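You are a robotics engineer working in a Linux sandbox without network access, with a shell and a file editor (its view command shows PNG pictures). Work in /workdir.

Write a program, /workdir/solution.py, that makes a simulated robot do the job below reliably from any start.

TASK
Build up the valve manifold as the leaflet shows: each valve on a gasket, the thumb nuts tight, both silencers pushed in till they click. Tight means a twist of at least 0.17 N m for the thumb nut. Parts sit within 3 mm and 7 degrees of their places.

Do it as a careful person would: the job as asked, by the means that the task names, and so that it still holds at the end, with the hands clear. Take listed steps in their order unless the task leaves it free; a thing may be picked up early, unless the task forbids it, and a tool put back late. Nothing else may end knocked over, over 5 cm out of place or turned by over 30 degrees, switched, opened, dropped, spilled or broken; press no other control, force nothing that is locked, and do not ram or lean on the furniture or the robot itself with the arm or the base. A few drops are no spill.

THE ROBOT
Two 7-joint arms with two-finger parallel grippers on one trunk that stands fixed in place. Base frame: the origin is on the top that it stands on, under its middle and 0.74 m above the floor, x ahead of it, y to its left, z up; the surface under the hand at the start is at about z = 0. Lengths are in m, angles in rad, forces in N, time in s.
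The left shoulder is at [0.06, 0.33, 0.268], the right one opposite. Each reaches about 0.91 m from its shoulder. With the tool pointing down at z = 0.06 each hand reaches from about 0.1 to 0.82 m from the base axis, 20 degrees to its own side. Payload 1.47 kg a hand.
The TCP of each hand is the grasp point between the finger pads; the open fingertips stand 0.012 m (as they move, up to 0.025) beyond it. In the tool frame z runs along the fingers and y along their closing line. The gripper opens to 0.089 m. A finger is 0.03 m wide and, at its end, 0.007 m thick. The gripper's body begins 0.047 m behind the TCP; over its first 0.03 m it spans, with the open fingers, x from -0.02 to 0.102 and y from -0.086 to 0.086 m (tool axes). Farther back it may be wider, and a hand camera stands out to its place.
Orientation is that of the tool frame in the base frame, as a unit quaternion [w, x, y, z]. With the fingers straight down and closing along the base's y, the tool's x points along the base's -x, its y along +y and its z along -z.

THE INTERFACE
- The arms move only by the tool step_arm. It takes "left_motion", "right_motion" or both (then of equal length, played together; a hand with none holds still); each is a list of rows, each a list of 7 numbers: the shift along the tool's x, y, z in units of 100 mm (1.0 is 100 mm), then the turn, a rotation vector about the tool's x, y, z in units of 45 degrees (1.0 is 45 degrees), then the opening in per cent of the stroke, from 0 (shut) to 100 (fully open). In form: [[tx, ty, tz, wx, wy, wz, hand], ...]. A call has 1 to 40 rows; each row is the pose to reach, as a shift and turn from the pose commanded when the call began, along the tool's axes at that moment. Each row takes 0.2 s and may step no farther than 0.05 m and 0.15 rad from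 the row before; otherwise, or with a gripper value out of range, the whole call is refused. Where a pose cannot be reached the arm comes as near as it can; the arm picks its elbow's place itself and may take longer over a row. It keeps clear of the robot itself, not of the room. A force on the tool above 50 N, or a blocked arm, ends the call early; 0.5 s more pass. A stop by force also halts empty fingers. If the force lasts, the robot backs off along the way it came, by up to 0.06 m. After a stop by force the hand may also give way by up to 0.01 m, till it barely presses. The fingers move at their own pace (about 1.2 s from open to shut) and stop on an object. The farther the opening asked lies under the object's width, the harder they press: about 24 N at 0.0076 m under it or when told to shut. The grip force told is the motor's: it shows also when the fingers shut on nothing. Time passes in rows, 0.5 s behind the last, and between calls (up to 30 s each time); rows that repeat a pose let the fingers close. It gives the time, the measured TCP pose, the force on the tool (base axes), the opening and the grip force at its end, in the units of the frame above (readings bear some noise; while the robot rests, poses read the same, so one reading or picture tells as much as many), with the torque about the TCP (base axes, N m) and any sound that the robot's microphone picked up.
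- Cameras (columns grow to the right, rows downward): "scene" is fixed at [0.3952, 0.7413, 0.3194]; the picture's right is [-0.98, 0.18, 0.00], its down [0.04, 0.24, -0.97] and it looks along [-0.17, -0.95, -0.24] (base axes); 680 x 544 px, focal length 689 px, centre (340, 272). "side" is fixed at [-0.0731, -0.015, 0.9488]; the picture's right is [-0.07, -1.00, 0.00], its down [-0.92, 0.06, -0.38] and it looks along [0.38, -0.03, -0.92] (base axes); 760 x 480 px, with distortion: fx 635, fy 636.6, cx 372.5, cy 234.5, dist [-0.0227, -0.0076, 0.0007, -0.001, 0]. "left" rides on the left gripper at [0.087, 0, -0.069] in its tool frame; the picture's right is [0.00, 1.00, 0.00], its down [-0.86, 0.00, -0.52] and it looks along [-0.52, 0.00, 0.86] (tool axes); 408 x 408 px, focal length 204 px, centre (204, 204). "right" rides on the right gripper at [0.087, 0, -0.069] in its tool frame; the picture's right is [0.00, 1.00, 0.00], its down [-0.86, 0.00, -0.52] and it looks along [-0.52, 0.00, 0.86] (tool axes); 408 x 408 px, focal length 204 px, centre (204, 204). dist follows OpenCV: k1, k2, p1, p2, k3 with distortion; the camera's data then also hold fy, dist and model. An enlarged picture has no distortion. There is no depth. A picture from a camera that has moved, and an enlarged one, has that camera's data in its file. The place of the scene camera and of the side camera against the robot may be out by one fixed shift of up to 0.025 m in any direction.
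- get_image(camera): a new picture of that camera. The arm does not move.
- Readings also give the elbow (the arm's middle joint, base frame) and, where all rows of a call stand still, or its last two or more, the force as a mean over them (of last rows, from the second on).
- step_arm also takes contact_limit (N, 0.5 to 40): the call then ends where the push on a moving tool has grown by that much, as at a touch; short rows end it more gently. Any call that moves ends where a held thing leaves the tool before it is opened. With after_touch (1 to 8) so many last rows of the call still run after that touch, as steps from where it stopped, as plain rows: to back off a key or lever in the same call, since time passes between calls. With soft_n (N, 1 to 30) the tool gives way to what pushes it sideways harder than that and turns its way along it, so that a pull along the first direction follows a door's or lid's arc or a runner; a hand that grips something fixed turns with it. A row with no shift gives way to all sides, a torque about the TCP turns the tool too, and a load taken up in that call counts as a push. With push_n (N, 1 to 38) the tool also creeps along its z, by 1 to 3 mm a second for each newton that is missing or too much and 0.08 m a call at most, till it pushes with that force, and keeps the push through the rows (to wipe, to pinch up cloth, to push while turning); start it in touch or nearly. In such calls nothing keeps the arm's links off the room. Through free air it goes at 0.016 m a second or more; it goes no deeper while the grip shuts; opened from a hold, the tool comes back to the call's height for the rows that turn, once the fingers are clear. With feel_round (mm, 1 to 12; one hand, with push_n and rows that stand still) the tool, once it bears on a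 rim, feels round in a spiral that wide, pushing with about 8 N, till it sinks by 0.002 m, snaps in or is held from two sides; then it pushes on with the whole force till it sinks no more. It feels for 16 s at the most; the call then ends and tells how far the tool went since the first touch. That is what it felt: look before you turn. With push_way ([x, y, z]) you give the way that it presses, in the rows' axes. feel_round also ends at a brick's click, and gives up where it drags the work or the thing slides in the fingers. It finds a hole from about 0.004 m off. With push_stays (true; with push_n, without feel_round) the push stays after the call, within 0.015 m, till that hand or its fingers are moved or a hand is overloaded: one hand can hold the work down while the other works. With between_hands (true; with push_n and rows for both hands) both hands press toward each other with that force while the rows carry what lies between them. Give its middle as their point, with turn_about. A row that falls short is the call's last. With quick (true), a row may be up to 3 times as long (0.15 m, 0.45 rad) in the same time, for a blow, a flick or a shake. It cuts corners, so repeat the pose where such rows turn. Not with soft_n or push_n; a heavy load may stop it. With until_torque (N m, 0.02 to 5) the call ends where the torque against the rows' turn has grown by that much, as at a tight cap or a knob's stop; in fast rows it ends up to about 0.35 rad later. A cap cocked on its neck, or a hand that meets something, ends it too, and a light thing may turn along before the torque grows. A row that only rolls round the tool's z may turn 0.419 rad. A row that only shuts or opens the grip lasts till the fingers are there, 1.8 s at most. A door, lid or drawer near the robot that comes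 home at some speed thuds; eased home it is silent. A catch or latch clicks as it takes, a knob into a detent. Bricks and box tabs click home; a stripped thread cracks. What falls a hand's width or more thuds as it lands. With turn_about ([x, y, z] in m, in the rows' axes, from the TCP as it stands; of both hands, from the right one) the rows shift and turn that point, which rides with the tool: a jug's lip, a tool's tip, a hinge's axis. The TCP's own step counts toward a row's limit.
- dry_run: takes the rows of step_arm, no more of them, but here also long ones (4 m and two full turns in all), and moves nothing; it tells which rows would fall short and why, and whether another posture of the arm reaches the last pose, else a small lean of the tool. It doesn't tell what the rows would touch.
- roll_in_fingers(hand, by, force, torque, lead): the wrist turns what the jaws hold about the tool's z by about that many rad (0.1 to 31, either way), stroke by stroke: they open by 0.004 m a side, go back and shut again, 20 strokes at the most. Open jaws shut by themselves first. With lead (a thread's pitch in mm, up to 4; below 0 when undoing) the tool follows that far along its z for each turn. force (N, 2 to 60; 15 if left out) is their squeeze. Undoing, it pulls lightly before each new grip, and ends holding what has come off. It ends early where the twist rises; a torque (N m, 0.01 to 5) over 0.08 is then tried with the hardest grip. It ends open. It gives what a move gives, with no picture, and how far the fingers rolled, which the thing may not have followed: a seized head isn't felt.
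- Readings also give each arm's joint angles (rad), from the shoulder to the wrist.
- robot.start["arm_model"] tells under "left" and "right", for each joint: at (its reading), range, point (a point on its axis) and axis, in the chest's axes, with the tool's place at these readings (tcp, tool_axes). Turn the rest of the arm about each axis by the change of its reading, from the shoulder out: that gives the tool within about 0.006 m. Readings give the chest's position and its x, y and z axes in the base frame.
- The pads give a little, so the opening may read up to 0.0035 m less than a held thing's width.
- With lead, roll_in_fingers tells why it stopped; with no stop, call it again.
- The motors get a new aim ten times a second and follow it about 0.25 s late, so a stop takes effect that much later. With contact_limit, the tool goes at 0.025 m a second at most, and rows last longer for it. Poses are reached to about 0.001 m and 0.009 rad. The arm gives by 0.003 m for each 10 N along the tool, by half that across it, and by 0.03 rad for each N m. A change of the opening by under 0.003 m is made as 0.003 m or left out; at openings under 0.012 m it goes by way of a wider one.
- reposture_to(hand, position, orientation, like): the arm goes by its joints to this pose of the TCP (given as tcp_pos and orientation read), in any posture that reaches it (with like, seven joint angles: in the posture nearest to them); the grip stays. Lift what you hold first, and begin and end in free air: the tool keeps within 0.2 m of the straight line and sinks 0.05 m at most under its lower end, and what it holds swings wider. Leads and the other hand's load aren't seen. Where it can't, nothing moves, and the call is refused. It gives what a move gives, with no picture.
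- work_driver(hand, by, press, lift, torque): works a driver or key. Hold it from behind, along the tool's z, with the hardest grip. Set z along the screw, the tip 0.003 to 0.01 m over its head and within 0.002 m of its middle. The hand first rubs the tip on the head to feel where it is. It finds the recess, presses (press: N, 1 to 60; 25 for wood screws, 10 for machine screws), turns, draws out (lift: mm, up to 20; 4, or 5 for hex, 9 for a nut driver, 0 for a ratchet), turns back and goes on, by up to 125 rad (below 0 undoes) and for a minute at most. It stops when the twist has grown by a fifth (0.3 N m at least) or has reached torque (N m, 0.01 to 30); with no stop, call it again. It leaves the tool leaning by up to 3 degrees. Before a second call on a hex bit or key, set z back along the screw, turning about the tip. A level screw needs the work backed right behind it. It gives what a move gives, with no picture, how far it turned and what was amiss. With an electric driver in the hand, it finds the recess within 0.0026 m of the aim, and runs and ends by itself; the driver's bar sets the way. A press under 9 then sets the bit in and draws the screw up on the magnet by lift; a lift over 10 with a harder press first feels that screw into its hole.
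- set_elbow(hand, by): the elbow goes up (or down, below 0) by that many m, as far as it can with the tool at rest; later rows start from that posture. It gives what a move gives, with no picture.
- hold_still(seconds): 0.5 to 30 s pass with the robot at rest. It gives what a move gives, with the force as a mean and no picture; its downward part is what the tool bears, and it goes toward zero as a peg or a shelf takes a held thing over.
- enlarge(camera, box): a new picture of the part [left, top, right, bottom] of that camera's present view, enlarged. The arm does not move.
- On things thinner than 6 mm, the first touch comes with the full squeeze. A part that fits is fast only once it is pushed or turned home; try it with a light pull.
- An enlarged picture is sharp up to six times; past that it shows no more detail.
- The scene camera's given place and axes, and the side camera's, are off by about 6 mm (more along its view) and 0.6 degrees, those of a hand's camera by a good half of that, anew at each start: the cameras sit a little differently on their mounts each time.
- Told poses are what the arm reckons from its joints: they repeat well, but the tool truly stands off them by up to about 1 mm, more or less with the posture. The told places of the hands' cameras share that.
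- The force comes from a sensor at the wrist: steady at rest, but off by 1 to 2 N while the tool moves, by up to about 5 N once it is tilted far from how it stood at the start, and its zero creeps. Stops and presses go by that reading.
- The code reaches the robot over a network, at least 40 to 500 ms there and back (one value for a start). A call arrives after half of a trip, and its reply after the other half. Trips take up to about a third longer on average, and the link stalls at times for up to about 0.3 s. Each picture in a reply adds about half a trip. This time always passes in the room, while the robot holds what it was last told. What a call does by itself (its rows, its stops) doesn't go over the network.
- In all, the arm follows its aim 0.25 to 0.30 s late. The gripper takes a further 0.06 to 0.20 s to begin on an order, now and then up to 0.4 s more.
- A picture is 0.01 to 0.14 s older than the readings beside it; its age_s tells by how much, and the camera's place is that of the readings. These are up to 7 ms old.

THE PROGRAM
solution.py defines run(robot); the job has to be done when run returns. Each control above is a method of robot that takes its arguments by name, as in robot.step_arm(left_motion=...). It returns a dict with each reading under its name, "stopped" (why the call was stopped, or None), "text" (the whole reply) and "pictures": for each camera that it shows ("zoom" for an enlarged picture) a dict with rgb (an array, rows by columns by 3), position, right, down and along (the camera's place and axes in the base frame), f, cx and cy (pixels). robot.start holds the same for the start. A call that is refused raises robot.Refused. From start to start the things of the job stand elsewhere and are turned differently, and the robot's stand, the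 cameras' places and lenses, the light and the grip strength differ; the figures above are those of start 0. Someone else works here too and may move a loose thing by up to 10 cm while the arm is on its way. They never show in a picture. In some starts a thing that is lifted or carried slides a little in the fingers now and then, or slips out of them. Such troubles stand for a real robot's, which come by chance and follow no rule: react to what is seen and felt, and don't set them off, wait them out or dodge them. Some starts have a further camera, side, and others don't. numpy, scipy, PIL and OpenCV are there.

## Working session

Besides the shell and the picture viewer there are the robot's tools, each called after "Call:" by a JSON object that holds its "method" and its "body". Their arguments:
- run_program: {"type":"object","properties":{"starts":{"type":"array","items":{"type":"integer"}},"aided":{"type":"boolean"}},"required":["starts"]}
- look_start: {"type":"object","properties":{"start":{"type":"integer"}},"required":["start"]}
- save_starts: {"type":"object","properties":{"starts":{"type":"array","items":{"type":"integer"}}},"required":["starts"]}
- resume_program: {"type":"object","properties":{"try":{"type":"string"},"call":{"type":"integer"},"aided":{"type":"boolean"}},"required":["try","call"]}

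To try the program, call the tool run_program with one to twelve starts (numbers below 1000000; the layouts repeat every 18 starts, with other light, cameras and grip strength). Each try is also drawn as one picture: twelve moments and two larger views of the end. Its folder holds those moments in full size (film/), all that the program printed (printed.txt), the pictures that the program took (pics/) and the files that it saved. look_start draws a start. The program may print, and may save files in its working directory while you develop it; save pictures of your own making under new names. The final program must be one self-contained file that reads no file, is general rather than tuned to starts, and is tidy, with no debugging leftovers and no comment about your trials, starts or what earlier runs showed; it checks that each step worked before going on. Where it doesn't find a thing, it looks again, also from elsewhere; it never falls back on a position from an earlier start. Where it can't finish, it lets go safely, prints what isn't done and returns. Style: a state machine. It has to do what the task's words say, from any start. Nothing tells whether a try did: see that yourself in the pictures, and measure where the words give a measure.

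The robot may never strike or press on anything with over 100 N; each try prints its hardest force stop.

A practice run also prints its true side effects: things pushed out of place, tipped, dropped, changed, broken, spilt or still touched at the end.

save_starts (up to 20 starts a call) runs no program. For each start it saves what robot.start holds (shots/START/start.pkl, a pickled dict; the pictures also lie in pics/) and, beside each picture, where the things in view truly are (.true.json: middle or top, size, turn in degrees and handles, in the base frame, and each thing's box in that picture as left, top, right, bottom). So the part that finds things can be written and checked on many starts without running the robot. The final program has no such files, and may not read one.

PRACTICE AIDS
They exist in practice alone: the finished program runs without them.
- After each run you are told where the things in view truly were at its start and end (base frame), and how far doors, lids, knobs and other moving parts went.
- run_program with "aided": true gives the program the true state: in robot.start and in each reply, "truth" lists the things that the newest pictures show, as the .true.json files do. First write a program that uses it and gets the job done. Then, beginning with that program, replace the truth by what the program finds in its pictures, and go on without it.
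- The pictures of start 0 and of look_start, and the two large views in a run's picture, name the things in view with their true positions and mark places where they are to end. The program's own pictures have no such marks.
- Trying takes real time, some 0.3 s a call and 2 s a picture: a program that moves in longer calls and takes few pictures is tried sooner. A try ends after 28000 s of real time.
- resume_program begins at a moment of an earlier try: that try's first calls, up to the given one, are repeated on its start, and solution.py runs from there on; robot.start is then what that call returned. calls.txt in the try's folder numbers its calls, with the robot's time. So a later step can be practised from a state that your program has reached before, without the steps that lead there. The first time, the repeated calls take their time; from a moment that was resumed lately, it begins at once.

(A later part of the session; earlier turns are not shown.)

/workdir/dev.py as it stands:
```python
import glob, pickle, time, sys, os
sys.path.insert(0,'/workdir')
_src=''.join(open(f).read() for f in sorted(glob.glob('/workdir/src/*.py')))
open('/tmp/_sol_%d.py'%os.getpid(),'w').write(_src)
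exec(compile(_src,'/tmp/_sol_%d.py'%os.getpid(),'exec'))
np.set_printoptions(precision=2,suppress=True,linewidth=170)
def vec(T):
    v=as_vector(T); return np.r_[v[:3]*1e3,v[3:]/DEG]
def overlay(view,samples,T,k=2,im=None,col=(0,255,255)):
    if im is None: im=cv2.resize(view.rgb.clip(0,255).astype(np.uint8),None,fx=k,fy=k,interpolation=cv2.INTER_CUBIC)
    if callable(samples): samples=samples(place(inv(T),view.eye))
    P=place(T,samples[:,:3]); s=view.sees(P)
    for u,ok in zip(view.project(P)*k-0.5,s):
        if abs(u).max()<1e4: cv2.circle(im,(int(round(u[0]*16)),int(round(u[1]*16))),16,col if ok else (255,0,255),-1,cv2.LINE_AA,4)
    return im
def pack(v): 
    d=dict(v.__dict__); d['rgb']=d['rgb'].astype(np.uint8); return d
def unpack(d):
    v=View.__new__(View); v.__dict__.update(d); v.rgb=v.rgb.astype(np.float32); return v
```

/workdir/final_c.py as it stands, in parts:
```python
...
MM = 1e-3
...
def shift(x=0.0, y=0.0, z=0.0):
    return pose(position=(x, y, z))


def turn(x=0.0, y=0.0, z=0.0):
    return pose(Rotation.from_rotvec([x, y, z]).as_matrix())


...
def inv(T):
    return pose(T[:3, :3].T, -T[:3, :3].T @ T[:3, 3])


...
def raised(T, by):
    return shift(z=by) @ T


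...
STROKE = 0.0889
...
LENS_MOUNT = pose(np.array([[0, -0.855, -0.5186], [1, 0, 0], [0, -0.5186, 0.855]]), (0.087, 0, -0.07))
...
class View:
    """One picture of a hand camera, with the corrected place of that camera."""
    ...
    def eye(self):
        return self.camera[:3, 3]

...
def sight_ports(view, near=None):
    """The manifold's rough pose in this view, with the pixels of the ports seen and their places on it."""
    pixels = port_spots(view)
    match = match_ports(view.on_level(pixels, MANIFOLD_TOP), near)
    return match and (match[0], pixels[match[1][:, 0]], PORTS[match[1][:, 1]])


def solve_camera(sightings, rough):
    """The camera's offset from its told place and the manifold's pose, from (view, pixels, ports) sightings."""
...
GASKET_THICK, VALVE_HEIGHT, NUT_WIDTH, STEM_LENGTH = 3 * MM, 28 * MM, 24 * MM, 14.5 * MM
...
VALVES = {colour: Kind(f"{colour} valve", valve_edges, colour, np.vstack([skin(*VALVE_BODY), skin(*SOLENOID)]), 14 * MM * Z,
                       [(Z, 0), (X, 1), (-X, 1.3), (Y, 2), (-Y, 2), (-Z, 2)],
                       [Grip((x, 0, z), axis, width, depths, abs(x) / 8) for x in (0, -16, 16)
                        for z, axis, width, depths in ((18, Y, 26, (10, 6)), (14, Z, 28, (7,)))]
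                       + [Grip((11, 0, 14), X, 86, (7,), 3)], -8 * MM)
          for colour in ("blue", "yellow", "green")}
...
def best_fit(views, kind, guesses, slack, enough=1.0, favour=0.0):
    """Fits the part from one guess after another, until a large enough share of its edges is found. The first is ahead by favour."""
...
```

View /workdir/runs/059_start161/film.png

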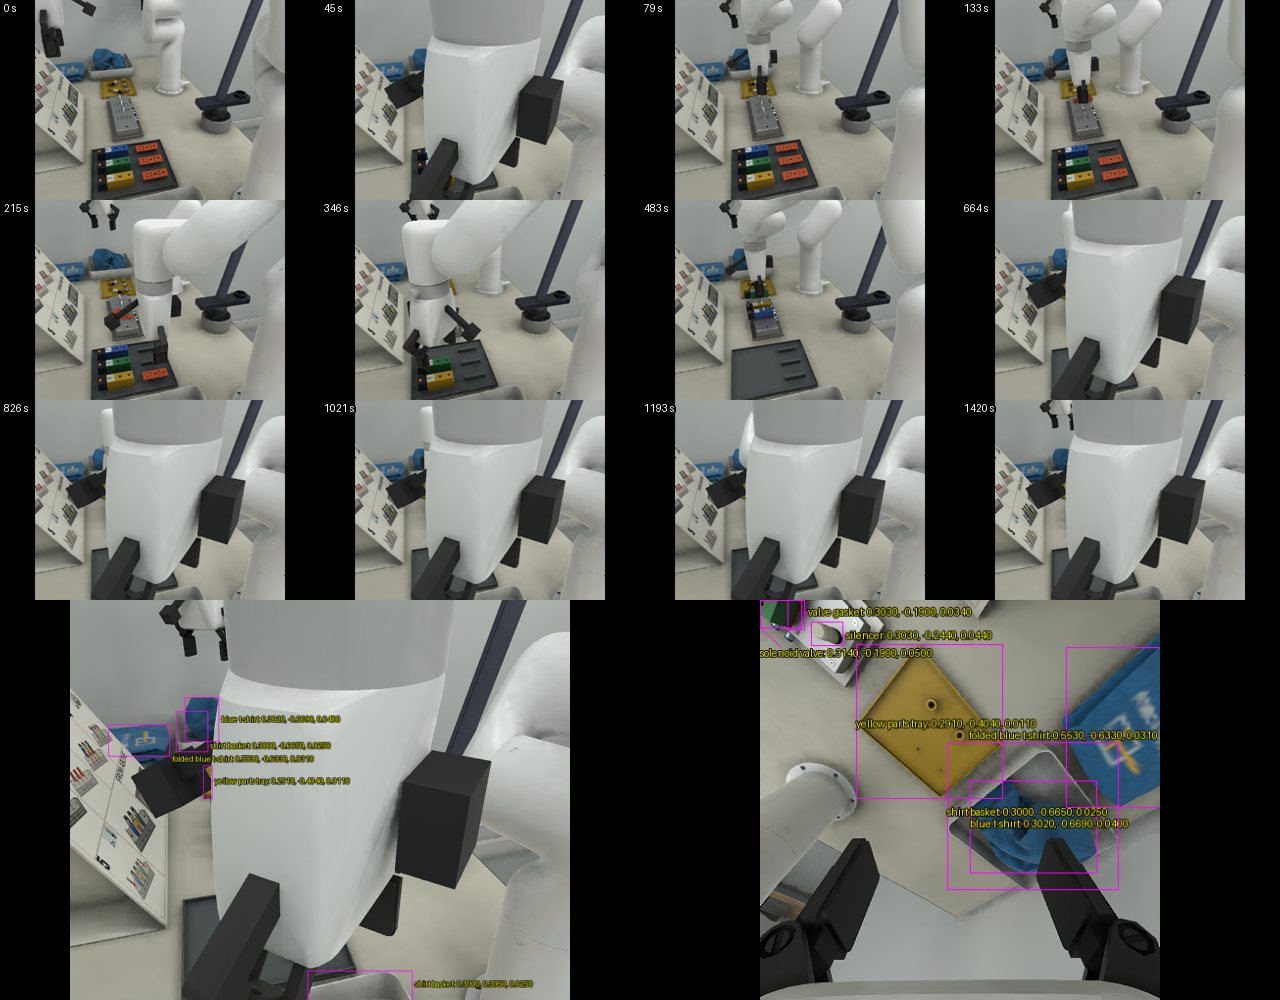

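Call:
{"method": "run_program", "body": {"starts": [162,163,164,165,166,167,168,169,170]}}

```text
start 162: the program ran to its end; ended at 1368 s after 802 calls; force stops 0; side effects: none; picture: runs/060_start162/film.png
truly, at the start (base frame, m): valve gasket middle [0.268, 0.276, 0.019], turned -90.0 degrees; solenoid valve middle [0.367, 0.168, 0.019], turned -90.0 degrees; valve gasket middle [0.268, 0.222, 0.019], turned -90.0 degrees; solenoid valve middle [0.367, 0.276, 0.019], turned -90.0 degrees; valve gasket middle [0.268, 0.168, 0.019], turned -90.0 degrees; solenoid valve middle [0.367, 0.222, 0.019], turned -90.0 degrees; thumb nut middle [0.261, -0.252, 0.013], turned 91.0 degrees; thumb nut middle [0.287, -0.29, 0.013], turned -3.0 degrees; thumb nut middle [0.263, -0.36, 0.013], turned 91.0 degrees; silencer middle [0.331, -0.275, 0.033], turned 91.0 degrees; silencer middle [0.332, -0.335, 0.033], turned 91.0 degrees; leaflet middle [0.538, -0.04, 0.133], turned -90.0 degrees; grey valve tray middle [0.323, 0.222, 0.009], turned -90.0 degrees; valve manifold middle [0.303, -0.04, 0.038], turned -90.0 degrees; yellow parts tray middle [0.297, -0.306, 0.011], turned -89.0 degrees; blue t-shirt middle [0.302, -0.569, 0.04], its own corners (two of the hem, then the upper outer ends) [[0.347, -0.628, 0.006], [0.298, -0.592, 0.005], [0.309, -0.47, 0.005], [0.385, -0.608, 0.005]], the middle of its top edge [0.295, -0.544, 0.061], 17% lying open
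truly, at the end (base frame, m): valve gasket middle [0.303, -0.09, 0.034], turned -89.0 degrees; solenoid valve middle [0.314, 0.01, 0.05], turned -90.0 degrees; valve gasket middle [0.303, -0.039, 0.034], turned -88.0 degrees; solenoid valve middle [0.314, -0.039, 0.05], turned -88.0 degrees; valve gasket middle [0.303, 0.01, 0.034], turned -90.0 degrees; solenoid valve middle [0.314, -0.09, 0.05], turned -90.0 degrees; thumb nut middle [0.303, -0.04, 0.072], turned 89.0 degrees; thumb nut middle [0.303, 0.01, 0.072], turned 47.0 degrees; thumb nut middle [0.303, -0.09, 0.072], turned 117.0 degrees; silencer middle [0.303, 0.064, 0.044], turned 133.0 degrees; silencer middle [0.303, -0.144, 0.044], turned 137.0 degrees; orange t-shirt middle [0.302, 0.491, 0.04], its own corners (two of the hem, then the upper outer ends) [[0.346, 0.432, 0.006], [0.298, 0.468, 0.005], [0.308, 0.59, 0.005], [0.385, 0.452, 0.005]], the middle of its top edge [0.295, 0.516, 0.061], 17% lying open; blue t-shirt middle [0.302, -0.569, 0.04], its own corners (two of the hem, then the upper outer ends) [[0.347, -0.628, 0.006], [0.298, -0.592, 0.005], [0.309, -0.47, 0.005], [0.385, -0.608, 0.005]], the middle of its top edge [0.295, -0.544, 0.061], 17% lying open; shirt basket middle [0.3, 0.495, 0.025], turned -90.0 degrees; shirt basket middle [0.3, -0.565, 0.025], turned -90.0 degrees; yellow parts tray middle [0.297, -0.306, 0.011], turned -89.0 degrees
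The manifold is built.

start 163: the program ran to its end; ended at 1273 s after 843 calls; force stops 0; side effects: none; picture: runs/060_start163/film.png
truly, at the start (base frame, m): valve gasket middle [0.266, 0.178, 0.019], turned -90.0 degrees; solenoid valve middle [0.366, 0.07, 0.019], turned -90.0 degrees; valve gasket middle [0.267, 0.124, 0.019], turned -90.0 degrees; solenoid valve middle [0.365, 0.178, 0.019], turned -90.0 degrees; valve gasket middle [0.267, 0.07, 0.019], turned -90.0 degrees; solenoid valve middle [0.366, 0.124, 0.019], turned -90.0 degrees; thumb nut middle [0.264, -0.347, 0.013], turned 93.0 degrees; thumb nut middle [0.277, -0.392, 0.013], turned 51.0 degrees; thumb nut middle [0.269, -0.455, 0.013], turned 93.0 degrees; silencer middle [0.319, -0.351, 0.013], turned -148.0 degrees; silencer middle [0.338, -0.428, 0.033], turned 93.0 degrees; blue t-shirt middle [0.302, -0.669, 0.04], its own corners (two of the hem, then the upper outer ends) [[0.347, -0.728, 0.006], [0.299, -0.692, 0.005], [0.309, -0.57, 0.005], [0.385, -0.708, 0.005]], the middle of its top edge [0.295, -0.644, 0.061], 17% lying open; leaflet middle [0.538, -0.14, 0.133], turned -90.0 degrees; shirt basket middle [0.3, -0.665, 0.025], turned -90.0 degrees; valve manifold middle [0.303, -0.14, 0.038], turned -90.0 degrees; grey valve tray middle [0.322, 0.124, 0.009], turned -90.0 degrees
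truly, at the end (base frame, m): valve gasket middle [0.302, -0.189, 0.034], turned -90.0 degrees; solenoid valve middle [0.314, -0.09, 0.05], turned -90.0 degrees; valve gasket middle [0.303, -0.139, 0.034], turned -89.0 degrees; solenoid valve middle [0.314, -0.139, 0.05], turned -90.0 degrees; valve gasket middle [0.303, -0.091, 0.034], turned -91.0 degrees; solenoid valve middle [0.314, -0.189, 0.05], turned -90.0 degrees; thumb nut middle [0.302, -0.19, 0.072], turned 95.0 degrees; thumb nut middle [0.302, -0.14, 0.072], turned 64.0 degrees; thumb nut middle [0.303, -0.09, 0.072], turned 141.0 degrees; silencer middle [0.302, -0.244, 0.044], turned -98.0 degrees; silencer middle [0.303, -0.036, 0.044], turned 167.0 degrees; orange t-shirt middle [0.302, 0.391, 0.04], its own corners (two of the hem, then the upper outer ends) [[0.346, 0.332, 0.006], [0.298, 0.368, 0.005], [0.308, 0.49, 0.005], [0.385, 0.352, 0.005]], the middle of its top edge [0.295, 0.416, 0.061], 17% lying open; shirt basket middle [0.3, 0.395, 0.025], turned -90.0 degrees; yellow parts tray middle [0.302, -0.4, 0.011], turned -87.0 degrees; blue t-shirt middle [0.302, -0.669, 0.04], its own corners (two of the hem, then the upper outer ends) [[0.347, -0.728, 0.006], [0.299, -0.692, 0.005], [0.309, -0.57, 0.005], [0.385, -0.708, 0.005]], the middle of its top edge [0.295, -0.644, 0.061], 17% lying open; shirt basket middle [0.3, -0.665, 0.025], turned -90.0 degrees
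The manifold is built.

start 164: the program ran to its end; ended at 1398 s after 844 calls; force stops 0; side effects: none; picture: runs/060_start164/film.png
truly, at the start (base frame, m): valve gasket middle [0.268, 0.376, 0.019], turned -90.0 degrees; solenoid valve middle [0.367, 0.268, 0.019], turned -90.0 degrees; valve gasket middle [0.268, 0.322, 0.019], turned -90.0 degrees; solenoid valve middle [0.367, 0.376, 0.019], turned -90.0 degrees; valve gasket middle [0.268, 0.268, 0.019], turned -90.0 degrees; solenoid valve middle [0.367, 0.322, 0.019], turned -90.0 degrees; thumb nut middle [0.278, -0.146, 0.013], turned 162.0 degrees; thumb nut middle [0.254, -0.195, 0.013], turned 162.0 degrees; thumb nut middle [0.33, -0.257, 0.013], turned -64.0 degrees; silencer middle [0.354, -0.158, 0.013], turned -96.0 degrees; silencer middle [0.327, -0.208, 0.013], turned 15.0 degrees; grey valve tray middle [0.323, 0.322, 0.009], turned -90.0 degrees; leaflet middle [0.538, 0.06, 0.133], turned -90.0 degrees; valve manifold middle [0.303, 0.06, 0.038], turned -90.0 degrees; yellow parts tray middle [0.303, -0.202, 0.011], turned -90.0 degrees; orange t-shirt middle [0.301, 0.591, 0.04], its own corners (two of the hem, then the upper outer ends) [[0.346, 0.532, 0.006], [0.298, 0.568, 0.005], [0.308, 0.69, 0.005], [0.385, 0.552, 0.005]], the middle of its top edge [0.295, 0.616, 0.061], 17% lying open
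truly, at the end (base frame, m): valve gasket middle [0.303, 0.061, 0.034], turned -89.0 degrees; solenoid valve middle [0.314, 0.11, 0.05], turned -90.0 degrees; valve gasket middle [0.302, 0.011, 0.034], turned -90.0 degrees; solenoid valve middle [0.313, 0.061, 0.05], turned -89.0 degrees; valve gasket middle [0.303, 0.111, 0.034], turned -90.0 degrees; solenoid valve middle [0.314, 0.01, 0.05], turned -90.0 degrees; thumb nut middle [0.303, 0.06, 0.072], turned 142.0 degrees; thumb nut middle [0.303, 0.01, 0.072], turned -180.0 degrees; thumb nut middle [0.303, 0.11, 0.072], turned -92.0 degrees; silencer middle [0.303, 0.164, 0.044], turned -36.0 degrees; silencer middle [0.302, -0.044, 0.044], turned 5.0 degrees; blue t-shirt middle [0.302, -0.469, 0.04], its own corners (two of the hem, then the upper outer ends) [[0.347, -0.528, 0.006], [0.298, -0.492, 0.005], [0.309, -0.37, 0.005], [0.385, -0.508, 0.005]], the middle of its top edge [0.295, -0.444, 0.061], 17% lying open; shirt basket middle [0.3, -0.465, 0.025], turned -90.0 degrees; orange t-shirt middle [0.301, 0.591, 0.04], its own corners (two of the hem, then the upper outer ends) [[0.346, 0.532, 0.006], [0.298, 0.568, 0.005], [0.308, 0.69, 0.005], [0.385, 0.552, 0.005]], the middle of its top edge [0.295, 0.616, 0.061], 17% lying open; grey valve tray middle [0.323, 0.322, 0.009], turned -90.0 degrees; shirt basket middle [0.3, 0.595, 0.025], turned -90.0 degrees
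The manifold is built.

start 165: the program ran to its end; ended at 1527 s after 852 calls; force stops 0; side effects: none; picture: runs/060_start165/film.png
truly, at the start (base frame, m): valve gasket middle [0.201, 0.313, 0.019], turned -85.0 degrees; solenoid valve middle [0.309, 0.213, 0.019], turned -85.0 degrees; valve gasket middle [0.206, 0.259, 0.019], turned -85.0 degrees; solenoid valve middle [0.3, 0.321, 0.019], turned -85.0 degrees; valve gasket middle [0.21, 0.205, 0.019], turned -85.0 degrees; solenoid valve middle [0.304, 0.267, 0.019], turned -85.0 degrees; thumb nut middle [0.247, -0.201, 0.013], turned -31.0 degrees; thumb nut middle [0.219, -0.247, 0.013], turned 89.0 degrees; thumb nut middle [0.231, -0.294, 0.013], turned 116.0 degrees; silencer middle [0.263, -0.242, 0.013], turned 105.0 degrees; silencer middle [0.3, -0.262, 0.013], turned 116.0 degrees; leaflet middle [0.488, 0.01, 0.133], turned -90.0 degrees; grey valve tray middle [0.26, 0.263, 0.009], turned -85.0 degrees; valve manifold middle [0.253, 0.01, 0.038], turned -90.0 degrees; yellow parts tray middle [0.254, -0.248, 0.011], turned -91.0 degrees
truly, at the end (base frame, m): valve gasket middle [0.253, -0.039, 0.034], turned -89.0 degrees; solenoid valve middle [0.263, 0.061, 0.05], turned -89.0 degrees; valve gasket middle [0.253, 0.01, 0.034], turned -91.0 degrees; solenoid valve middle [0.264, 0.01, 0.05], turned -90.0 degrees; valve gasket middle [0.252, 0.06, 0.034], turned -91.0 degrees; solenoid valve middle [0.264, -0.04, 0.05], turned -90.0 degrees; thumb nut middle [0.253, 0.06, 0.072], turned 46.0 degrees; thumb nut middle [0.253, 0.01, 0.072], turned 94.0 degrees; thumb nut middle [0.253, -0.04, 0.072], turned 139.0 degrees; silencer middle [0.253,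 0.114, 0.044], turned 92.0 degrees; silencer middle [0.253, -0.094, 0.044], turned 2.0 degrees; blue t-shirt middle [0.252, -0.519, 0.04], its own corners (two of the hem, then the upper outer ends) [[0.297, -0.578, 0.006], [0.248, -0.542, 0.005], [0.259, -0.42, 0.005], [0.335, -0.558, 0.005]], the middle of its top edge [0.245, -0.494, 0.061], 17% lying open; orange t-shirt middle [0.251, 0.541, 0.04], its own corners (two of the hem, then the upper outer ends) [[0.296, 0.482, 0.006], [0.248, 0.518, 0.005], [0.258, 0.64, 0.005], [0.335, 0.502, 0.005]], the middle of its top edge [0.245, 0.566, 0.061], 17% lying open; shirt basket middle [0.25, -0.515, 0.025], turned -90.0 degrees; shirt basket middle [0.25, 0.545, 0.025], turned -90.0 degrees; folded blue t-shirt middle [0.503, -0.483, 0.031], turned -89.0 degrees
The manifold is built.

start 166: the program ran to its end; ended at 1249 s after 800 calls; force stops 0; side effects: none; picture: runs/060_start166/film.png
truly, at the start (base frame, m): valve gasket middle [0.268, 0.276, 0.019], turned -90.0 degrees; solenoid valve middle [0.367, 0.168, 0.019], turned -90.0 degrees; valve gasket middle [0.268, 0.222, 0.019], turned -90.0 degrees; solenoid valve middle [0.367, 0.276, 0.019], turned -90.0 degrees; valve gasket middle [0.268, 0.168, 0.019], turned -90.0 degrees; solenoid valve middle [0.367, 0.222, 0.019], turned -90.0 degrees; thumb nut middle [0.286, -0.248, 0.013], turned -142.0 degrees; thumb nut middle [0.268, -0.302, 0.013], turned 90.0 degrees; thumb nut middle [0.268, -0.356, 0.013], turned 90.0 degrees; silencer middle [0.338, -0.272, 0.033], turned 90.0 degrees; silencer middle [0.338, -0.332, 0.033], turned 90.0 degrees; leaflet middle [0.543, -0.042, 0.133], turned -91.0 degrees; grey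 valve tray middle [0.323, 0.222, 0.009], turned -90.0 degrees; yellow parts tray middle [0.303, -0.302, 0.011], turned -90.0 degrees; valve manifold middle [0.303, -0.04, 0.038], turned -90.0 degrees; blue t-shirt middle [0.302, -0.569, 0.04], its own corners (two of the hem, then the upper outer ends) [[0.347, -0.628, 0.006], [0.298, -0.592, 0.005], [0.309, -0.47, 0.005], [0.385, -0.608, 0.005]], the middle of its top edge [0.295, -0.544, 0.061], 17% lying open
truly, at the end (base frame, m): valve gasket middle [0.303, -0.09, 0.034], turned -90.0 degrees; solenoid valve middle [0.314, 0.01, 0.05], turned -90.0 degrees; valve gasket middle [0.303, -0.04, 0.034], turned -90.0 degrees; solenoid valve middle [0.314, -0.04, 0.05], turned -90.0 degrees; valve gasket middle [0.303, 0.011, 0.034], turned -90.0 degrees; solenoid valve middle [0.314, -0.09, 0.05], turned -90.0 degrees; thumb nut middle [0.303, 0.01, 0.072], turned -139.0 degrees; thumb nut middle [0.303, -0.04, 0.072], turned 114.0 degrees; thumb nut middle [0.303, -0.09, 0.072], turned 113.0 degrees; silencer middle [0.303, -0.144, 0.044], turned 118.0 degrees; silencer middle [0.303, 0.064, 0.044], turned 162.0 degrees; orange t-shirt middle [0.302, 0.491, 0.04], its own corners (two of the hem, then the upper outer ends) [[0.346, 0.432, 0.006], [0.298, 0.468, 0.005], [0.308, 0.59, 0.005], [0.385, 0.452, 0.005]], the middle of its top edge [0.295, 0.516, 0.061], 17% lying open; blue t-shirt middle [0.302, -0.569, 0.04], its own corners (two of the hem, then the upper outer ends) [[0.347, -0.628, 0.006], [0.298, -0.592, 0.005], [0.309, -0.47, 0.005], [0.385, -0.608, 0.005]], the middle of its top edge [0.295, -0.544, 0.061], 17% lying open; shirt basket middle [0.3, 0.495, 0.025], turned -90.0 degrees; shirt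 basket middle [0.3, -0.565, 0.025], turned -90.0 degrees; yellow parts tray middle [0.303, -0.302, 0.011], turned -90.0 degrees
The manifold is built.

start 167: the program ran to its end; ended at 1539 s after 928 calls; force stops 0; side effects: none; picture: runs/060_start167/film.png
truly, at the start (base frame, m): valve gasket middle [0.258, 0.322, 0.019], turned -91.0 degrees; solenoid valve middle [0.355, 0.212, 0.019], turned -91.0 degrees; valve gasket middle [0.257, 0.268, 0.019], turned -91.0 degrees; solenoid valve middle [0.357, 0.32, 0.019], turned -91.0 degrees; valve gasket middle [0.256, 0.214, 0.019], turned -91.0 degrees; solenoid valve middle [0.356, 0.266, 0.019], turned -91.0 degrees; thumb nut middle [0.255, -0.2, 0.013], turned 93.0 degrees; thumb nut middle [0.258, -0.254, 0.013], turned 93.0 degrees; thumb nut middle [0.335, -0.301, 0.013], turned -5.0 degrees; silencer middle [0.294, -0.284, 0.013], turned 120.0 degrees; silencer middle [0.316, -0.195, 0.013], turned 51.0 degrees; leaflet middle [0.545, 0.026, 0.133], turned -92.0 degrees; grey valve tray middle [0.312, 0.267, 0.009], turned -91.0 degrees; valve manifold middle [0.303, 0.01, 0.038], turned -90.0 degrees; yellow parts tray middle [0.293, -0.252, 0.011], turned -87.0 degrees
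truly, at the end (base frame, m): valve gasket middle [0.303, -0.04, 0.034], turned -90.0 degrees; solenoid valve middle [0.314, 0.06, 0.05], turned -90.0 degrees; valve gasket middle [0.303, 0.01, 0.034], turned -90.0 degrees; solenoid valve middle [0.314, 0.009, 0.05], turned -90.0 degrees; valve gasket middle [0.303, 0.06, 0.034], turned -90.0 degrees; solenoid valve middle [0.314, -0.04, 0.05], turned -90.0 degrees; thumb nut middle [0.303, 0.06, 0.072], turned 89.0 degrees; thumb nut middle [0.303, 0.01, 0.072], turned 124.0 degrees; thumb nut middle [0.303, -0.04, 0.072], turned 67.0 degrees; silencer middle [0.303, 0.114, 0.044], turned 94.0 degrees; silencer middle [0.303, -0.094, 0.044], turned 3.0 degrees; blue t-shirt middle [0.302, -0.519, 0.04], its own corners (two of the hem, then the upper outer ends) [[0.346, -0.578, 0.006], [0.298, -0.542, 0.005], [0.309, -0.42, 0.005], [0.385, -0.558, 0.005]], the middle of its top edge [0.295, -0.494, 0.061], 17% lying open; orange t-shirt middle [0.302, 0.541, 0.04], its own corners (two of the hem, then the upper outer ends) [[0.346, 0.482, 0.006], [0.298, 0.518, 0.005], [0.309, 0.64, 0.005], [0.385, 0.502, 0.005]], the middle of its top edge [0.295, 0.566, 0.061], 17% lying open; shirt basket middle [0.3, -0.515, 0.025], turned -90.0 degrees; shirt basket middle [0.3, 0.545, 0.025], turned -90.0 degrees; grey valve tray middle [0.312, 0.267, 0.009], turned -91.0 degrees
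PICK: the fingers met something on their way down to the silencer
PICK: the fingers met something on their way down to the silencer
The manifold is built.

start 168: the program ran to its end; ended at 1339 s after 864 calls; force stops 0; side effects: none; picture: runs/060_start168/film.png
truly, at the start (base frame, m): valve gasket middle [0.262, 0.338, 0.019], turned -94.0 degrees; solenoid valve middle [0.354, 0.224, 0.019], turned -94.0 degrees; valve gasket middle [0.259, 0.284, 0.019], turned -94.0 degrees; solenoid valve middle [0.361, 0.332, 0.019], turned -94.0 degrees; valve gasket middle [0.255, 0.23, 0.019], turned -94.0 degrees; solenoid valve middle [0.357, 0.278, 0.019], turned -94.0 degrees; thumb nut middle [0.268, -0.198, 0.013], turned 90.0 degrees; thumb nut middle [0.268, -0.252, 0.013], turned 90.0 degrees; thumb nut middle [0.268, -0.306, 0.013], turned 90.0 degrees; silencer middle [0.319, -0.204, 0.013], turned 12.0 degrees; silencer middle [0.335, -0.244, 0.013], turned 170.0 degrees; leaflet middle [0.538, 0.01, 0.133], turned -90.0 degrees; grey valve tray middle [0.314, 0.281, 0.009], turned -94.0 degrees; yellow parts tray middle [0.303, -0.252, 0.011], turned -90.0 degrees; valve manifold middle [0.303, 0.01, 0.038], turned -90.0 degrees; folded blue t-shirt middle [0.553, -0.483, 0.031], turned -89.0 degrees
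truly, at the end (base frame, m): valve gasket middle [0.303, -0.041, 0.034], turned -90.0 degrees; solenoid valve middle [0.313, 0.061, 0.05], turned -90.0 degrees; valve gasket middle [0.303, 0.01, 0.034], turned -90.0 degrees; solenoid valve middle [0.314, 0.01, 0.05], turned -90.0 degrees; valve gasket middle [0.303, 0.061, 0.034], turned -90.0 degrees; solenoid valve middle [0.314, -0.04, 0.05], turned -90.0 degrees; thumb nut middle [0.303, 0.06, 0.072], turned 107.0 degrees; thumb nut middle [0.303, 0.01, 0.072], turned 87.0 degrees; thumb nut middle [0.303, -0.04, 0.072], turned 108.0 degrees; silencer middle [0.303, 0.114, 0.044], turned 1.0 degrees; silencer middle [0.303, -0.094, 0.044], turned -28.0 degrees; blue t-shirt middle [0.302, -0.519, 0.04], its own corners (two of the hem, then the upper outer ends) [[0.347, -0.578, 0.006], [0.298, -0.542, 0.005], [0.309, -0.42, 0.005], [0.385, -0.558, 0.005]], the middle of its top edge [0.295, -0.494, 0.061], 17% lying open; orange t-shirt middle [0.301, 0.541, 0.04], its own corners (two of the hem, then the upper outer ends) [[0.346, 0.482, 0.006], [0.298, 0.518, 0.005], [0.308, 0.64, 0.005], [0.385, 0.502, 0.005]], the middle of its top edge [0.295, 0.566, 0.061], 17% lying open; shirt basket middle [0.3, -0.515, 0.025], turned -90.0 degrees; shirt basket middle [0.3, 0.545, 0.025], turned -90.0 degrees; grey valve tray middle [0.314, 0.281, 0.009], turned -94.0 degrees
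PICK: the fingers didn't close on the silencer
The manifold is built.

start 169: the program ran to its end; ended at 1460 s after 968 calls; force stops 0; side effects: none; picture: runs/060_start169/film.png
truly, at the start (base frame, m): valve gasket middle [0.268, 0.276, 0.019], turned -90.0 degrees; solenoid valve middle [0.367, 0.168, 0.019], turned -90.0 degrees; valve gasket middle [0.268, 0.222, 0.019], turned -90.0 degrees; solenoid valve middle [0.367, 0.276, 0.019], turned -90.0 degrees; valve gasket middle [0.268, 0.168, 0.019], turned -90.0 degrees; solenoid valve middle [0.367, 0.222, 0.019], turned -90.0 degrees; thumb nut middle [0.256, -0.259, 0.013], turned 54.0 degrees; thumb nut middle [0.268, -0.302, 0.013], turned 90.0 degrees; thumb nut middle [0.268, -0.356, 0.013], turned 90.0 degrees; silencer middle [0.306, -0.259, 0.013], turned 114.0 degrees; silencer middle [0.328, -0.301, 0.013], turned 159.0 degrees; leaflet middle [0.538, -0.04, 0.133], turned -90.0 degrees; valve manifold middle [0.303, -0.04, 0.038], turned -90.0 degrees; grey valve tray middle [0.323, 0.222, 0.009], turned -90.0 degrees; yellow parts tray middle [0.303, -0.302, 0.011], turned -90.0 degrees; blue t-shirt middle [0.302, -0.569, 0.04], its own corners (two of the hem, then the upper outer ends) [[0.347, -0.628, 0.006], [0.298, -0.592, 0.005], [0.309, -0.47, 0.005], [0.385, -0.608, 0.005]], the middle of its top edge [0.295, -0.544, 0.061], 17% lying open
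truly, at the end (base frame, m): valve gasket middle [0.303, -0.091, 0.034], turned -90.0 degrees; solenoid valve middle [0.314, 0.01, 0.05], turned -90.0 degrees; valve gasket middle [0.303, -0.041, 0.034], turned -90.0 degrees; solenoid valve middle [0.314, -0.04, 0.05], turned -90.0 degrees; valve gasket middle [0.303, 0.01, 0.034], turned -90.0 degrees; solenoid valve middle [0.313, -0.091, 0.05], turned -90.0 degrees; thumb nut middle [0.302, -0.09, 0.072], turned 49.0 degrees; thumb nut middle [0.303, -0.04, 0.072], turned 133.0 degrees; thumb nut middle [0.303, 0.01, 0.072], turned 120.0 degrees; silencer middle [0.303, 0.064, 0.044], turned -1.0 degrees; silencer middle [0.302, -0.144, 0.044], turned -12.0 degrees; orange t-shirt middle [0.302, 0.491, 0.04], its own corners (two of the hem, then the upper outer ends) [[0.346, 0.432, 0.006], [0.298, 0.468, 0.005], [0.308, 0.59, 0.005], [0.385, 0.452, 0.005]], the middle of its top edge [0.295, 0.516, 0.061], 17% lying open; blue t-shirt middle [0.302, -0.569, 0.04], its own corners (two of the hem, then the upper outer ends) [[0.347, -0.628, 0.006], [0.298, -0.592, 0.005], [0.309, -0.47, 0.005], [0.385, -0.608, 0.005]], the middle of its top edge [0.295, -0.544, 0.061], 17% lying open; shirt basket middle [0.3, 0.495, 0.025], turned -90.0 degrees; shirt basket middle [0.3, -0.565, 0.025], turned -90.0 degrees; yellow parts tray middle [0.303, -0.302, 0.011], turned -90.0 degrees
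The manifold is built.

start 170: the program ran to its end; ended at 1384 s after 804 calls; force stops 0; side effects: none; picture: runs/060_start170/film.png
truly, at the start (base frame, m): valve gasket middle [0.204, 0.271, 0.019], turned -88.0 degrees; solenoid valve middle [0.306, 0.166, 0.019], turned -88.0 degrees; valve gasket middle [0.206, 0.217, 0.019], turned -88.0 degrees; solenoid valve middle [0.303, 0.274, 0.019], turned -88.0 degrees; valve gasket middle [0.208, 0.163, 0.019], turned -88.0 degrees; solenoid valve middle [0.305, 0.22, 0.019], turned -88.0 degrees; thumb nut middle [0.218, -0.259, 0.013], turned 95.0 degrees; thumb nut middle [0.223, -0.313, 0.013], turned 95.0 degrees; thumb nut middle [0.287, -0.313, 0.013], turned -76.0 degrees; silencer middle [0.29, -0.276, 0.033], turned 95.0 degrees; silencer middle [0.272, -0.366, 0.013], turned -122.0 degrees; leaflet middle [0.489, -0.059, 0.133], turned -90.0 degrees; blue t-shirt middle [0.252, -0.569, 0.04], its own corners (two of the hem, then the upper outer ends) [[0.296, -0.628, 0.006], [0.248, -0.592, 0.005], [0.259, -0.47, 0.005], [0.335, -0.608, 0.005]], the middle of its top edge [0.245, -0.544, 0.061], 17% lying open; shirt basket middle [0.25, -0.565, 0.025], turned -90.0 degrees; valve manifold middle [0.253, -0.04, 0.038], turned -90.0 degrees; folded blue t-shirt middle [0.503, -0.533, 0.031], turned -89.0 degrees
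truly, at the end (base frame, m): valve gasket middle [0.253, -0.091, 0.034], turned -90.0 degrees; solenoid valve middle [0.263, 0.01, 0.05], turned -89.0 degrees; valve gasket middle [0.253, -0.04, 0.034], turned -90.0 degrees; solenoid valve middle [0.264, -0.041, 0.05], turned -90.0 degrees; valve gasket middle [0.252, 0.01, 0.034], turned -89.0 degrees; solenoid valve middle [0.264, -0.09, 0.05], turned -90.0 degrees; thumb nut middle [0.253, -0.04, 0.072], turned 105.0 degrees; thumb nut middle [0.253, -0.09, 0.072], turned 138.0 degrees; thumb nut middle [0.253, 0.01, 0.072], turned 34.0 degrees; silencer middle [0.253, 0.064, 0.044], turned 138.0 degrees; silencer middle [0.253, -0.144, 0.044], turned 21.0 degrees; orange t-shirt middle [0.252, 0.491, 0.04], its own corners (two of the hem, then the upper outer ends) [[0.296, 0.432, 0.006], [0.248, 0.468, 0.005], [0.259, 0.59, 0.005], [0.335, 0.452, 0.005]], the middle of its top edge [0.245, 0.516, 0.061], 17% lying open; blue t-shirt middle [0.252, -0.569, 0.04], its own corners (two of the hem, then the upper outer ends) [[0.296, -0.628, 0.006], [0.248, -0.592, 0.005], [0.259, -0.47, 0.005], [0.335, -0.608, 0.005]], the middle of its top edge [0.245, -0.544, 0.061], 17% lying open; shirt basket middle [0.25, 0.495, 0.025], turned -90.0 degrees; shirt basket middle [0.25, -0.565, 0.025], turned -90.0 degrees; yellow parts tray middle [0.258, -0.31, 0.011], turned -85.0 degrees
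The manifold is built.
```

```bash
cd /workdir && cmp solution.py final_c.py && ls runs/060_start167 && head -c 900 runs/060_start167/calls.txt; echo; echo ----; cat runs/059_*/calls.txt runs/060_*/calls.txt | sed -E 's/[-0-9.]+/N/g' | cut -c1-140 | sort | uniq -c | sort -rn | head -40
```

```text
calls.txt
film
film.png
pics
printed.txt
solution.py
1 0.9 s step_arm
2 3.6 s reposture_to
3 3.9 s dry_run
4 4.8 s step_arm
5 5.8 s step_arm
6 8.3 s reposture_to
7 8.5 s dry_run
8 9.5 s step_arm
9 10.4 s step_arm
10 12.7 s reposture_to
11 12.9 s dry_run
12 14.3 s step_arm
13 14.5 s enlarge
14 15.6 s step_arm
15 17.3 s reposture_to
16 17.5 s dry_run
17 18.9 s step_arm
18 19.1 s enlarge
19 20.2 s step_arm
20 23.2 s reposture_to
21 23.4 s dry_run
22 24.7 s step_arm
23 24.9 s enlarge
24 26.1 s step_arm
25 28.7 s reposture_to
26 28.9 s dry_run
27 30.2 s step_arm
28 30.4 s enlarge
29 31.5 s step_arm
30 34.2 s reposture_to
31 34.4 s dry_run
32 35.7 s step_arm
33 35.9 s enlarge
34 37.1 s step_arm
35 38.6 s reposture_to
36 38.9 s dry_run
37 40.2 s step_arm
38 40.5 s enlarge
39 41.6 s step_arm
40 43.5 s reposture_to
41 43.7 s dry_run
42 45.1 s step_arm
43 45.3 s enlarge
44 46.4 s step_arm
45 47.6 s reposture_to
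46 47.9 s dry_run
47 49.2 s step_arm
4
----
   9702 N N s step_arm
   2053 N N s enlarge
   1865 N N s reposture_to
   1861 N N s dry_run
```

```bash
cd /workdir && for d in runs/059_start* runs/060_start*; do echo "$d $(ls $d/pics/*.png | wc -l) pics, $(grep -c enlarge $d/calls.txt) enlarge; $(tr '\n' '|' < $d/printed.txt)"; done; python3 - <<'EOF'
import glob,cv2,numpy as np
fs=sorted(glob.glob('runs/060_start169/pics/*.png'))
print(len(fs),fs[:2],fs[-2:])
fs=fs[-96:]
ims=[]
for f in fs:
    im=cv2.resize(cv2.imread(f),(130,130),interpolation=cv2.INTER_AREA)
    cv2.putText(im,f.split('/')[-1].split('_')[0],(2,12),0,0.42,(0,255,255),1); ims.append(im)
while len(ims)%12: ims.append(np.zeros_like(ims[0]))
cv2.imwrite('sheet169.png',np.vstack([np.hstack(ims[i:i+12]) for i in range(0,len(ims),12)]))
EOF
```

```text
runs/059_start153 116 pics, 112 enlarge; The manifold is built.|
runs/059_start154 115 pics, 111 enlarge; The manifold is built.|
runs/059_start155 117 pics, 113 enlarge; The manifold is built.|
runs/059_start156 117 pics, 113 enlarge; The manifold is built.|
runs/059_start157 113 pics, 109 enlarge; The manifold is built.|
runs/059_start158 119 pics, 115 enlarge; PICK: the fingers didn't close on the silencer|The manifold is built.|
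runs/059_start159 115 pics, 111 enlarge; The manifold is built.|
runs/059_start160 122 pics, 118 enlarge; The manifold is built.|
runs/059_start161 131 pics, 127 enlarge; PICK: the fingers met something on their way down to the silencer|The manifold is built.|
runs/060_start162 111 pics, 107 enlarge; The manifold is built.|
runs/060_start163 116 pics, 112 enlarge; The manifold is built.|
runs/060_start164 114 pics, 110 enlarge; The manifold is built.|
runs/060_start165 115 pics, 111 enlarge; The manifold is built.|
runs/060_start166 111 pics, 107 enlarge; The manifold is built.|
runs/060_start167 126 pics, 122 enlarge; PICK: the fingers met something on their way down to the silencer|PICK: the fingers met something on their way down to the silencer|The manifold is built.|
runs/060_start168 120 pics, 116 enlarge; PICK: the fingers didn't close on the silencer|The manifold is built.|
runs/060_start169 136 pics, 132 enlarge; The manifold is built.|
runs/060_start170 111 pics, 107 enlarge; The manifold is built.|
136 ['runs/060_start169/pics/000_left.png', 'runs/060_start169/pics/000_right.png'] ['runs/060_start169/pics/994_zoom.png', 'runs/060_start169/pics/999_zoom.png']
```

View /workdir/sheet169.png

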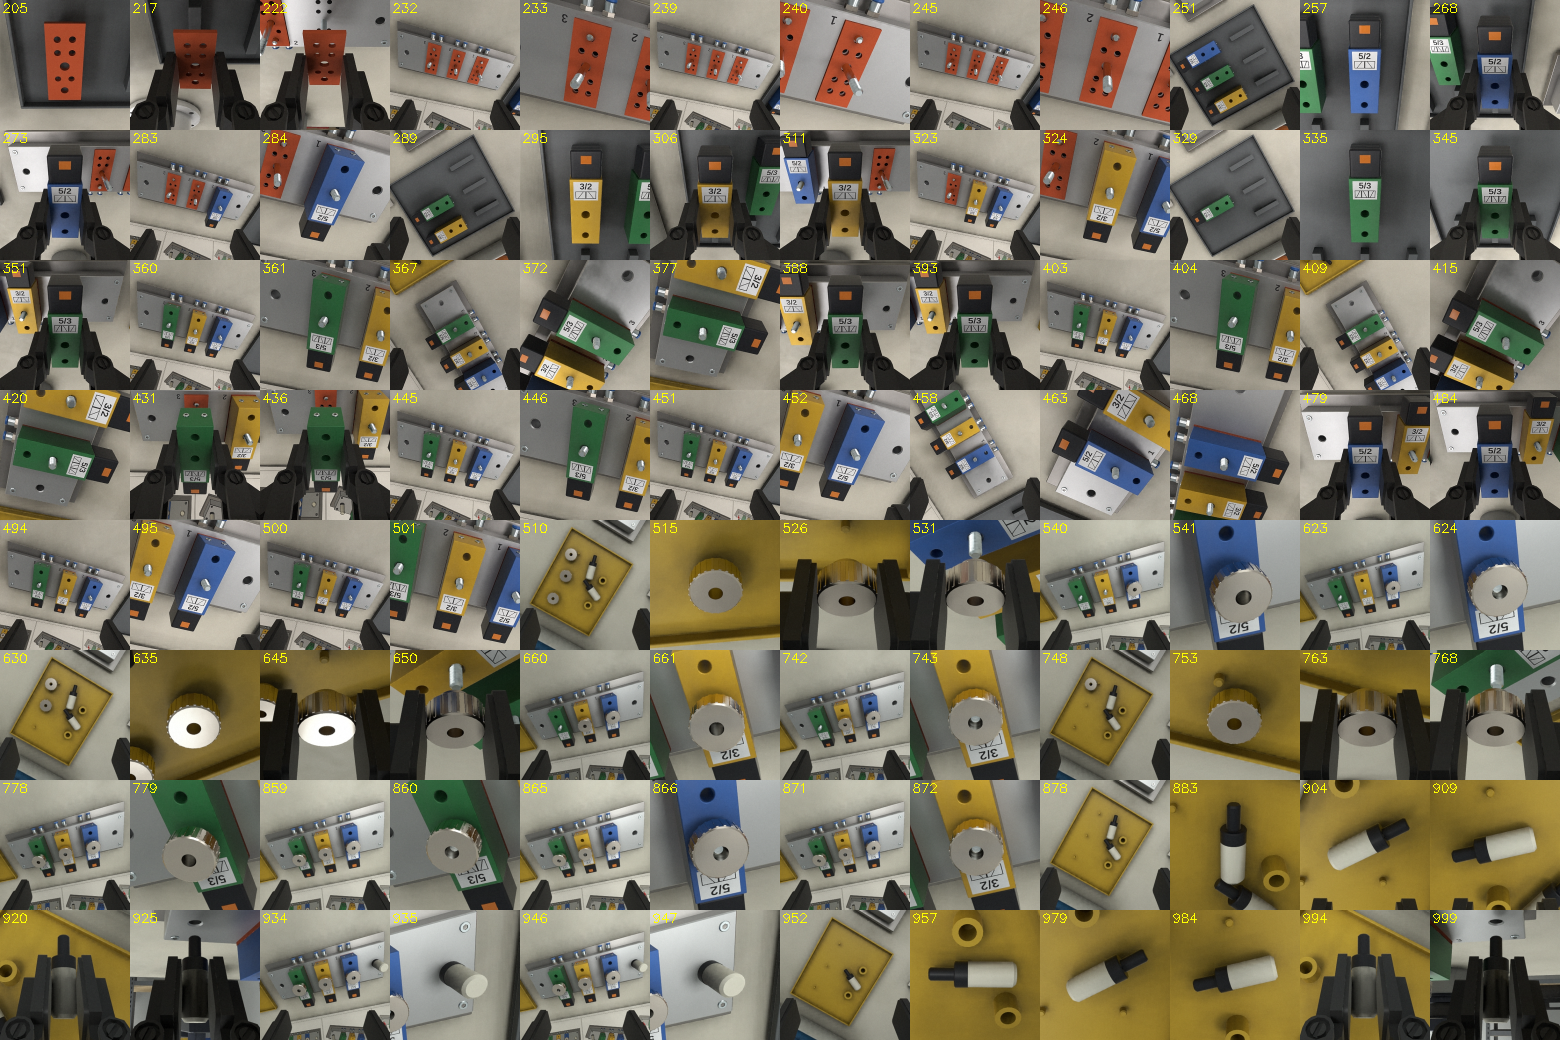

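```bash
cd /workdir && cat runs/060_start169/pics/361_zoom.json; echo; ls runs/060_start169/pics/*.png | xargs -n1 basename | sort -n | head -32 | tr '\n' ' '
cat > t_chk.py <<'EOF'
from dev import *
import json
from PIL import Image
def load(d,n,corr=np.eye(4)):
    f=glob.glob(f'{d}/pics/{n:03d}_zoom.png')[0]; j=json.load(open(f[:-3]+'json')); j['rgb']=np.array(Image.open(f).convert('RGB'))
    v=View(j,corr,np.eye(4),STROKE); return View(j,corr,v.told@inv(LENS_MOUNT),STROKE)
def numbers(d): return sorted(int(os.path.basename(f).split('_')[0]) for f in glob.glob(d+'/pics/*_zoom.png'))
def calib(d,ns):
    rough=sight_ports(load(d,ns[0]))[0]; s=[]
    for n in ns[1:]:
        v=load(d,n); x=sight_ports(v,rough)
        if x: s.append((v,*x[1:]))
    return solve_camera(s,rough)
if __name__=='__main__':
    d='runs/060_start169'; ns=numbers(d)
    corr,M,sc=calib(d,ns[8:16]); print(vec(corr),vec(M),sc)
    ims=[]
    for n,col,y in((284,'blue',50),(324,'yellow',0),(361,'green',-50),(404,'green',-50),(446,'green',-50),(452,'blue',50),(495,'blue',50),(501,'yellow',0)):
        seat=M@shift(0,y*MM,GASKET_THICK); kind=VALVES[col]; v=load(d,n,corr)
        guesses=[raised(seat,z*MM) for z in(0,4,8,12)]+[raised(seat,VALVE_HEIGHT)@turn(x=np.pi)]
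        fit=best_fit([v],kind,guesses,(0.4,0.4,3,1,1,4)); print(n,col,f'{fit.share:.2f}',vec(inv(seat)@fit.pose))
        for g in guesses:
            f=best_fit([v],kind,[g],(0.4,0.4,3,1,1,4)); print('      ',f'{f.share:.2f} {f.count} {f.merit:.1f}',vec(inv(seat)@f.pose))
        ims.append(overlay(v,kind.edges,fit.pose,k=1))
    cv2.imwrite('chk169.png',np.vstack([np.hstack(ims[:4]),np.hstack(ims[4:])])[...,::-1])
EOF
python3 t_chk.py
```

```text
{"position": [0.2291, -0.0626, 0.2338], "right": [-0.2545, 0.9671, -0.0005], "down": [0.8274, 0.218, 0.5175], "along": [0.5006, 0.1312, -0.8557], "f": 651.1, "cx": 366.6, "cy": 315.6, "age_s": 0.022}
000_left.png 000_right.png 000_scene.png 000_side.png 015_zoom.png 020_zoom.png 026_zoom.png 032_zoom.png 038_zoom.png 044_zoom.png 049_zoom.png 055_zoom.png 066_zoom.png 071_zoom.png 077_zoom.png 083_zoom.png 089_zoom.png 095_zoom.png 100_zoom.png 106_zoom.png 112_zoom.png 118_zoom.png 124_zoom.png 136_zoom.png 142_zoom.png 153_zoom.png 154_zoom.png 160_zoom.png 166_zoom.png 177_zoom.png 183_zoom.png 193_zoom.png [ 0.43  1.92  0.34 -0.17 -0.29 -0.12] [303.08 -40.23  33.9   -0.04  -0.01   0.04] 9.550425255522769e-05
284 blue 0.92 [ 0.43  0.39 -0.41 -0.04  0.19  0.26]
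       0.92 220 93.0 [ 0.43  0.39 -0.41 -0.04  0.19  0.26]
       0.88 220 84.0 [ 0.26  0.33 -0.07  0.15  0.21  0.43]
       0.21 220 -63.0 [-0.02 -0.04  7.69 -0.32 -0.03  0.68]
       0.21 220 -64.0 [-0.06 -0.08  8.57  0.1  -0.    0.59]
       0.96 192 89.0 [   0.65    0.57   27.08 -179.68   -0.14   -0.75]
324 yellow 0.92 [ 0.12 -0.05  0.35 -0.26  0.62  0.04]
       0.89 141 55.5 [ 0.32 -0.02  0.03 -0.29  0.5   0.06]
       0.89 141 55.5 [ 0.23 -0.03  0.19 -0.28  0.54  0.03]
       0.92 141 59.5 [ 0.12 -0.05  0.35 -0.26  0.62  0.04]
       0.19 141 -43.5 [-0.04 -0.13  9.29  0.35 -0.21  1.61]
       0.93 113 48.5 [  0.34   0.06  28.34 179.7    0.03  -0.74]
361 green 0.95 [   0.77    0.2    26.97 -179.48   -0.28   -1.  ]
       0.82 141 45.5 [ 0.32  0.33  0.05 -0.19  0.16  0.03]
       0.81 141 43.5 [ 0.25  0.34  0.18 -0.22  0.22  0.02]
       0.40 141 -14.5 [ 0.12  0.26  4.1  -0.93 -1.16 -0.39]
       0.09 141 -57.5 [-0.12 -0.    8.93  0.01 -0.38 -0.49]
       0.95 113 50.5 [   0.77    0.2    26.97 -179.48   -0.28   -1.  ]
404 green 0.94 [   0.7     0.14   27.21 -179.45   -0.54   -0.65]
       0.82 141 45.5 [ 0.33  0.27  0.   -0.08  0.23  0.2 ]
       0.82 141 44.5 [ 0.23  0.27  0.14 -0.13  0.32  0.19]
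       0.40 141 -14.5 [ 0.15  0.24  3.78 -0.76 -1.   -0.2 ]
       0.12 141 -53.5 [ 0.02  0.05 10.83 -0.12  0.02 -3.21]
       0.94 113 49.5 [   0.7     0.14   27.21 -179.45   -0.54   -0.65]
446 green 0.94 [ 0.08 -0.12 -1.19  0.5  -0.39  0.09]
       0.94 141 62.5 [ 0.08 -0.12 -1.19  0.5  -0.39  0.09]
       0.94 141 62.5 [ 0.08 -0.12 -1.15  0.46 -0.42  0.12]
       0.16 141 -48.5 [-0.02  0.02  7.78 -0.2   0.02  0.81]
       0.12 141 -53.5 [ 0.03  0.14 11.54 -0.43 -0.    1.34]
       0.93 113 48.5 [  -0.09   -0.35   26.7  -179.75   -0.25   -0.72]
452 blue 0.96 [   0.67    0.54   27.01 -179.58   -0.15   -0.7 ]
       0.86 220 80.0 [ 0.35  0.13 -0.44 -0.45  0.26  0.31]
       0.86 220 79.0 [ 0.22  0.07 -0.15 -0.33  0.28  0.43]
       0.24 220 -58.0 [-0.02  0.04  7.83 -0.06  0.08  0.74]
       0.20 220 -65.0 [-0.06 -0.12  8.57  0.09 -0.11  0.62]
       0.96 192 89.0 [   0.67    0.54   27.01 -179.58   -0.15   -0.7 ]
495 blue 0.93 [ 0.48  0.37 -0.59 -0.06  0.17  0.17]
       0.93 220 95.0 [ 0.48  0.37 -0.59 -0.06  0.17  0.17]
       0.88 220 84.0 [ 0.3   0.27 -0.22  0.14  0.13  0.31]
       0.23 220 -60.0 [-0.06 -0.05  7.84 -0.04 -0.07  0.74]
       0.15 220 -76.0 [ 0.07 -0.03 12.14  0.09 -0.07  0.48]
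       0.95 192 87.0 [   0.67    0.53   26.86 -179.72   -0.04   -0.89]
501 yellow 0.89 [ 0.31 -0.1  -0.22 -0.18  0.41  0.06]
       0.89 141 55.5 [ 0.31 -0.1  -0.22 -0.18  0.41  0.06]
       0.89 141 55.5 [ 0.22 -0.12 -0.06 -0.16  0.46  0.06]
       0.89 141 54.5 [ 0.13 -0.12  0.07 -0.13  0.53  0.06]
       0.14 141 -50.5 [ 0.12 -0.35 10.28  0.59 -0.06  0.55]
       0.86 113 40.5 [  0.52   0.02  27.63 179.41   0.01  -0.18]
```

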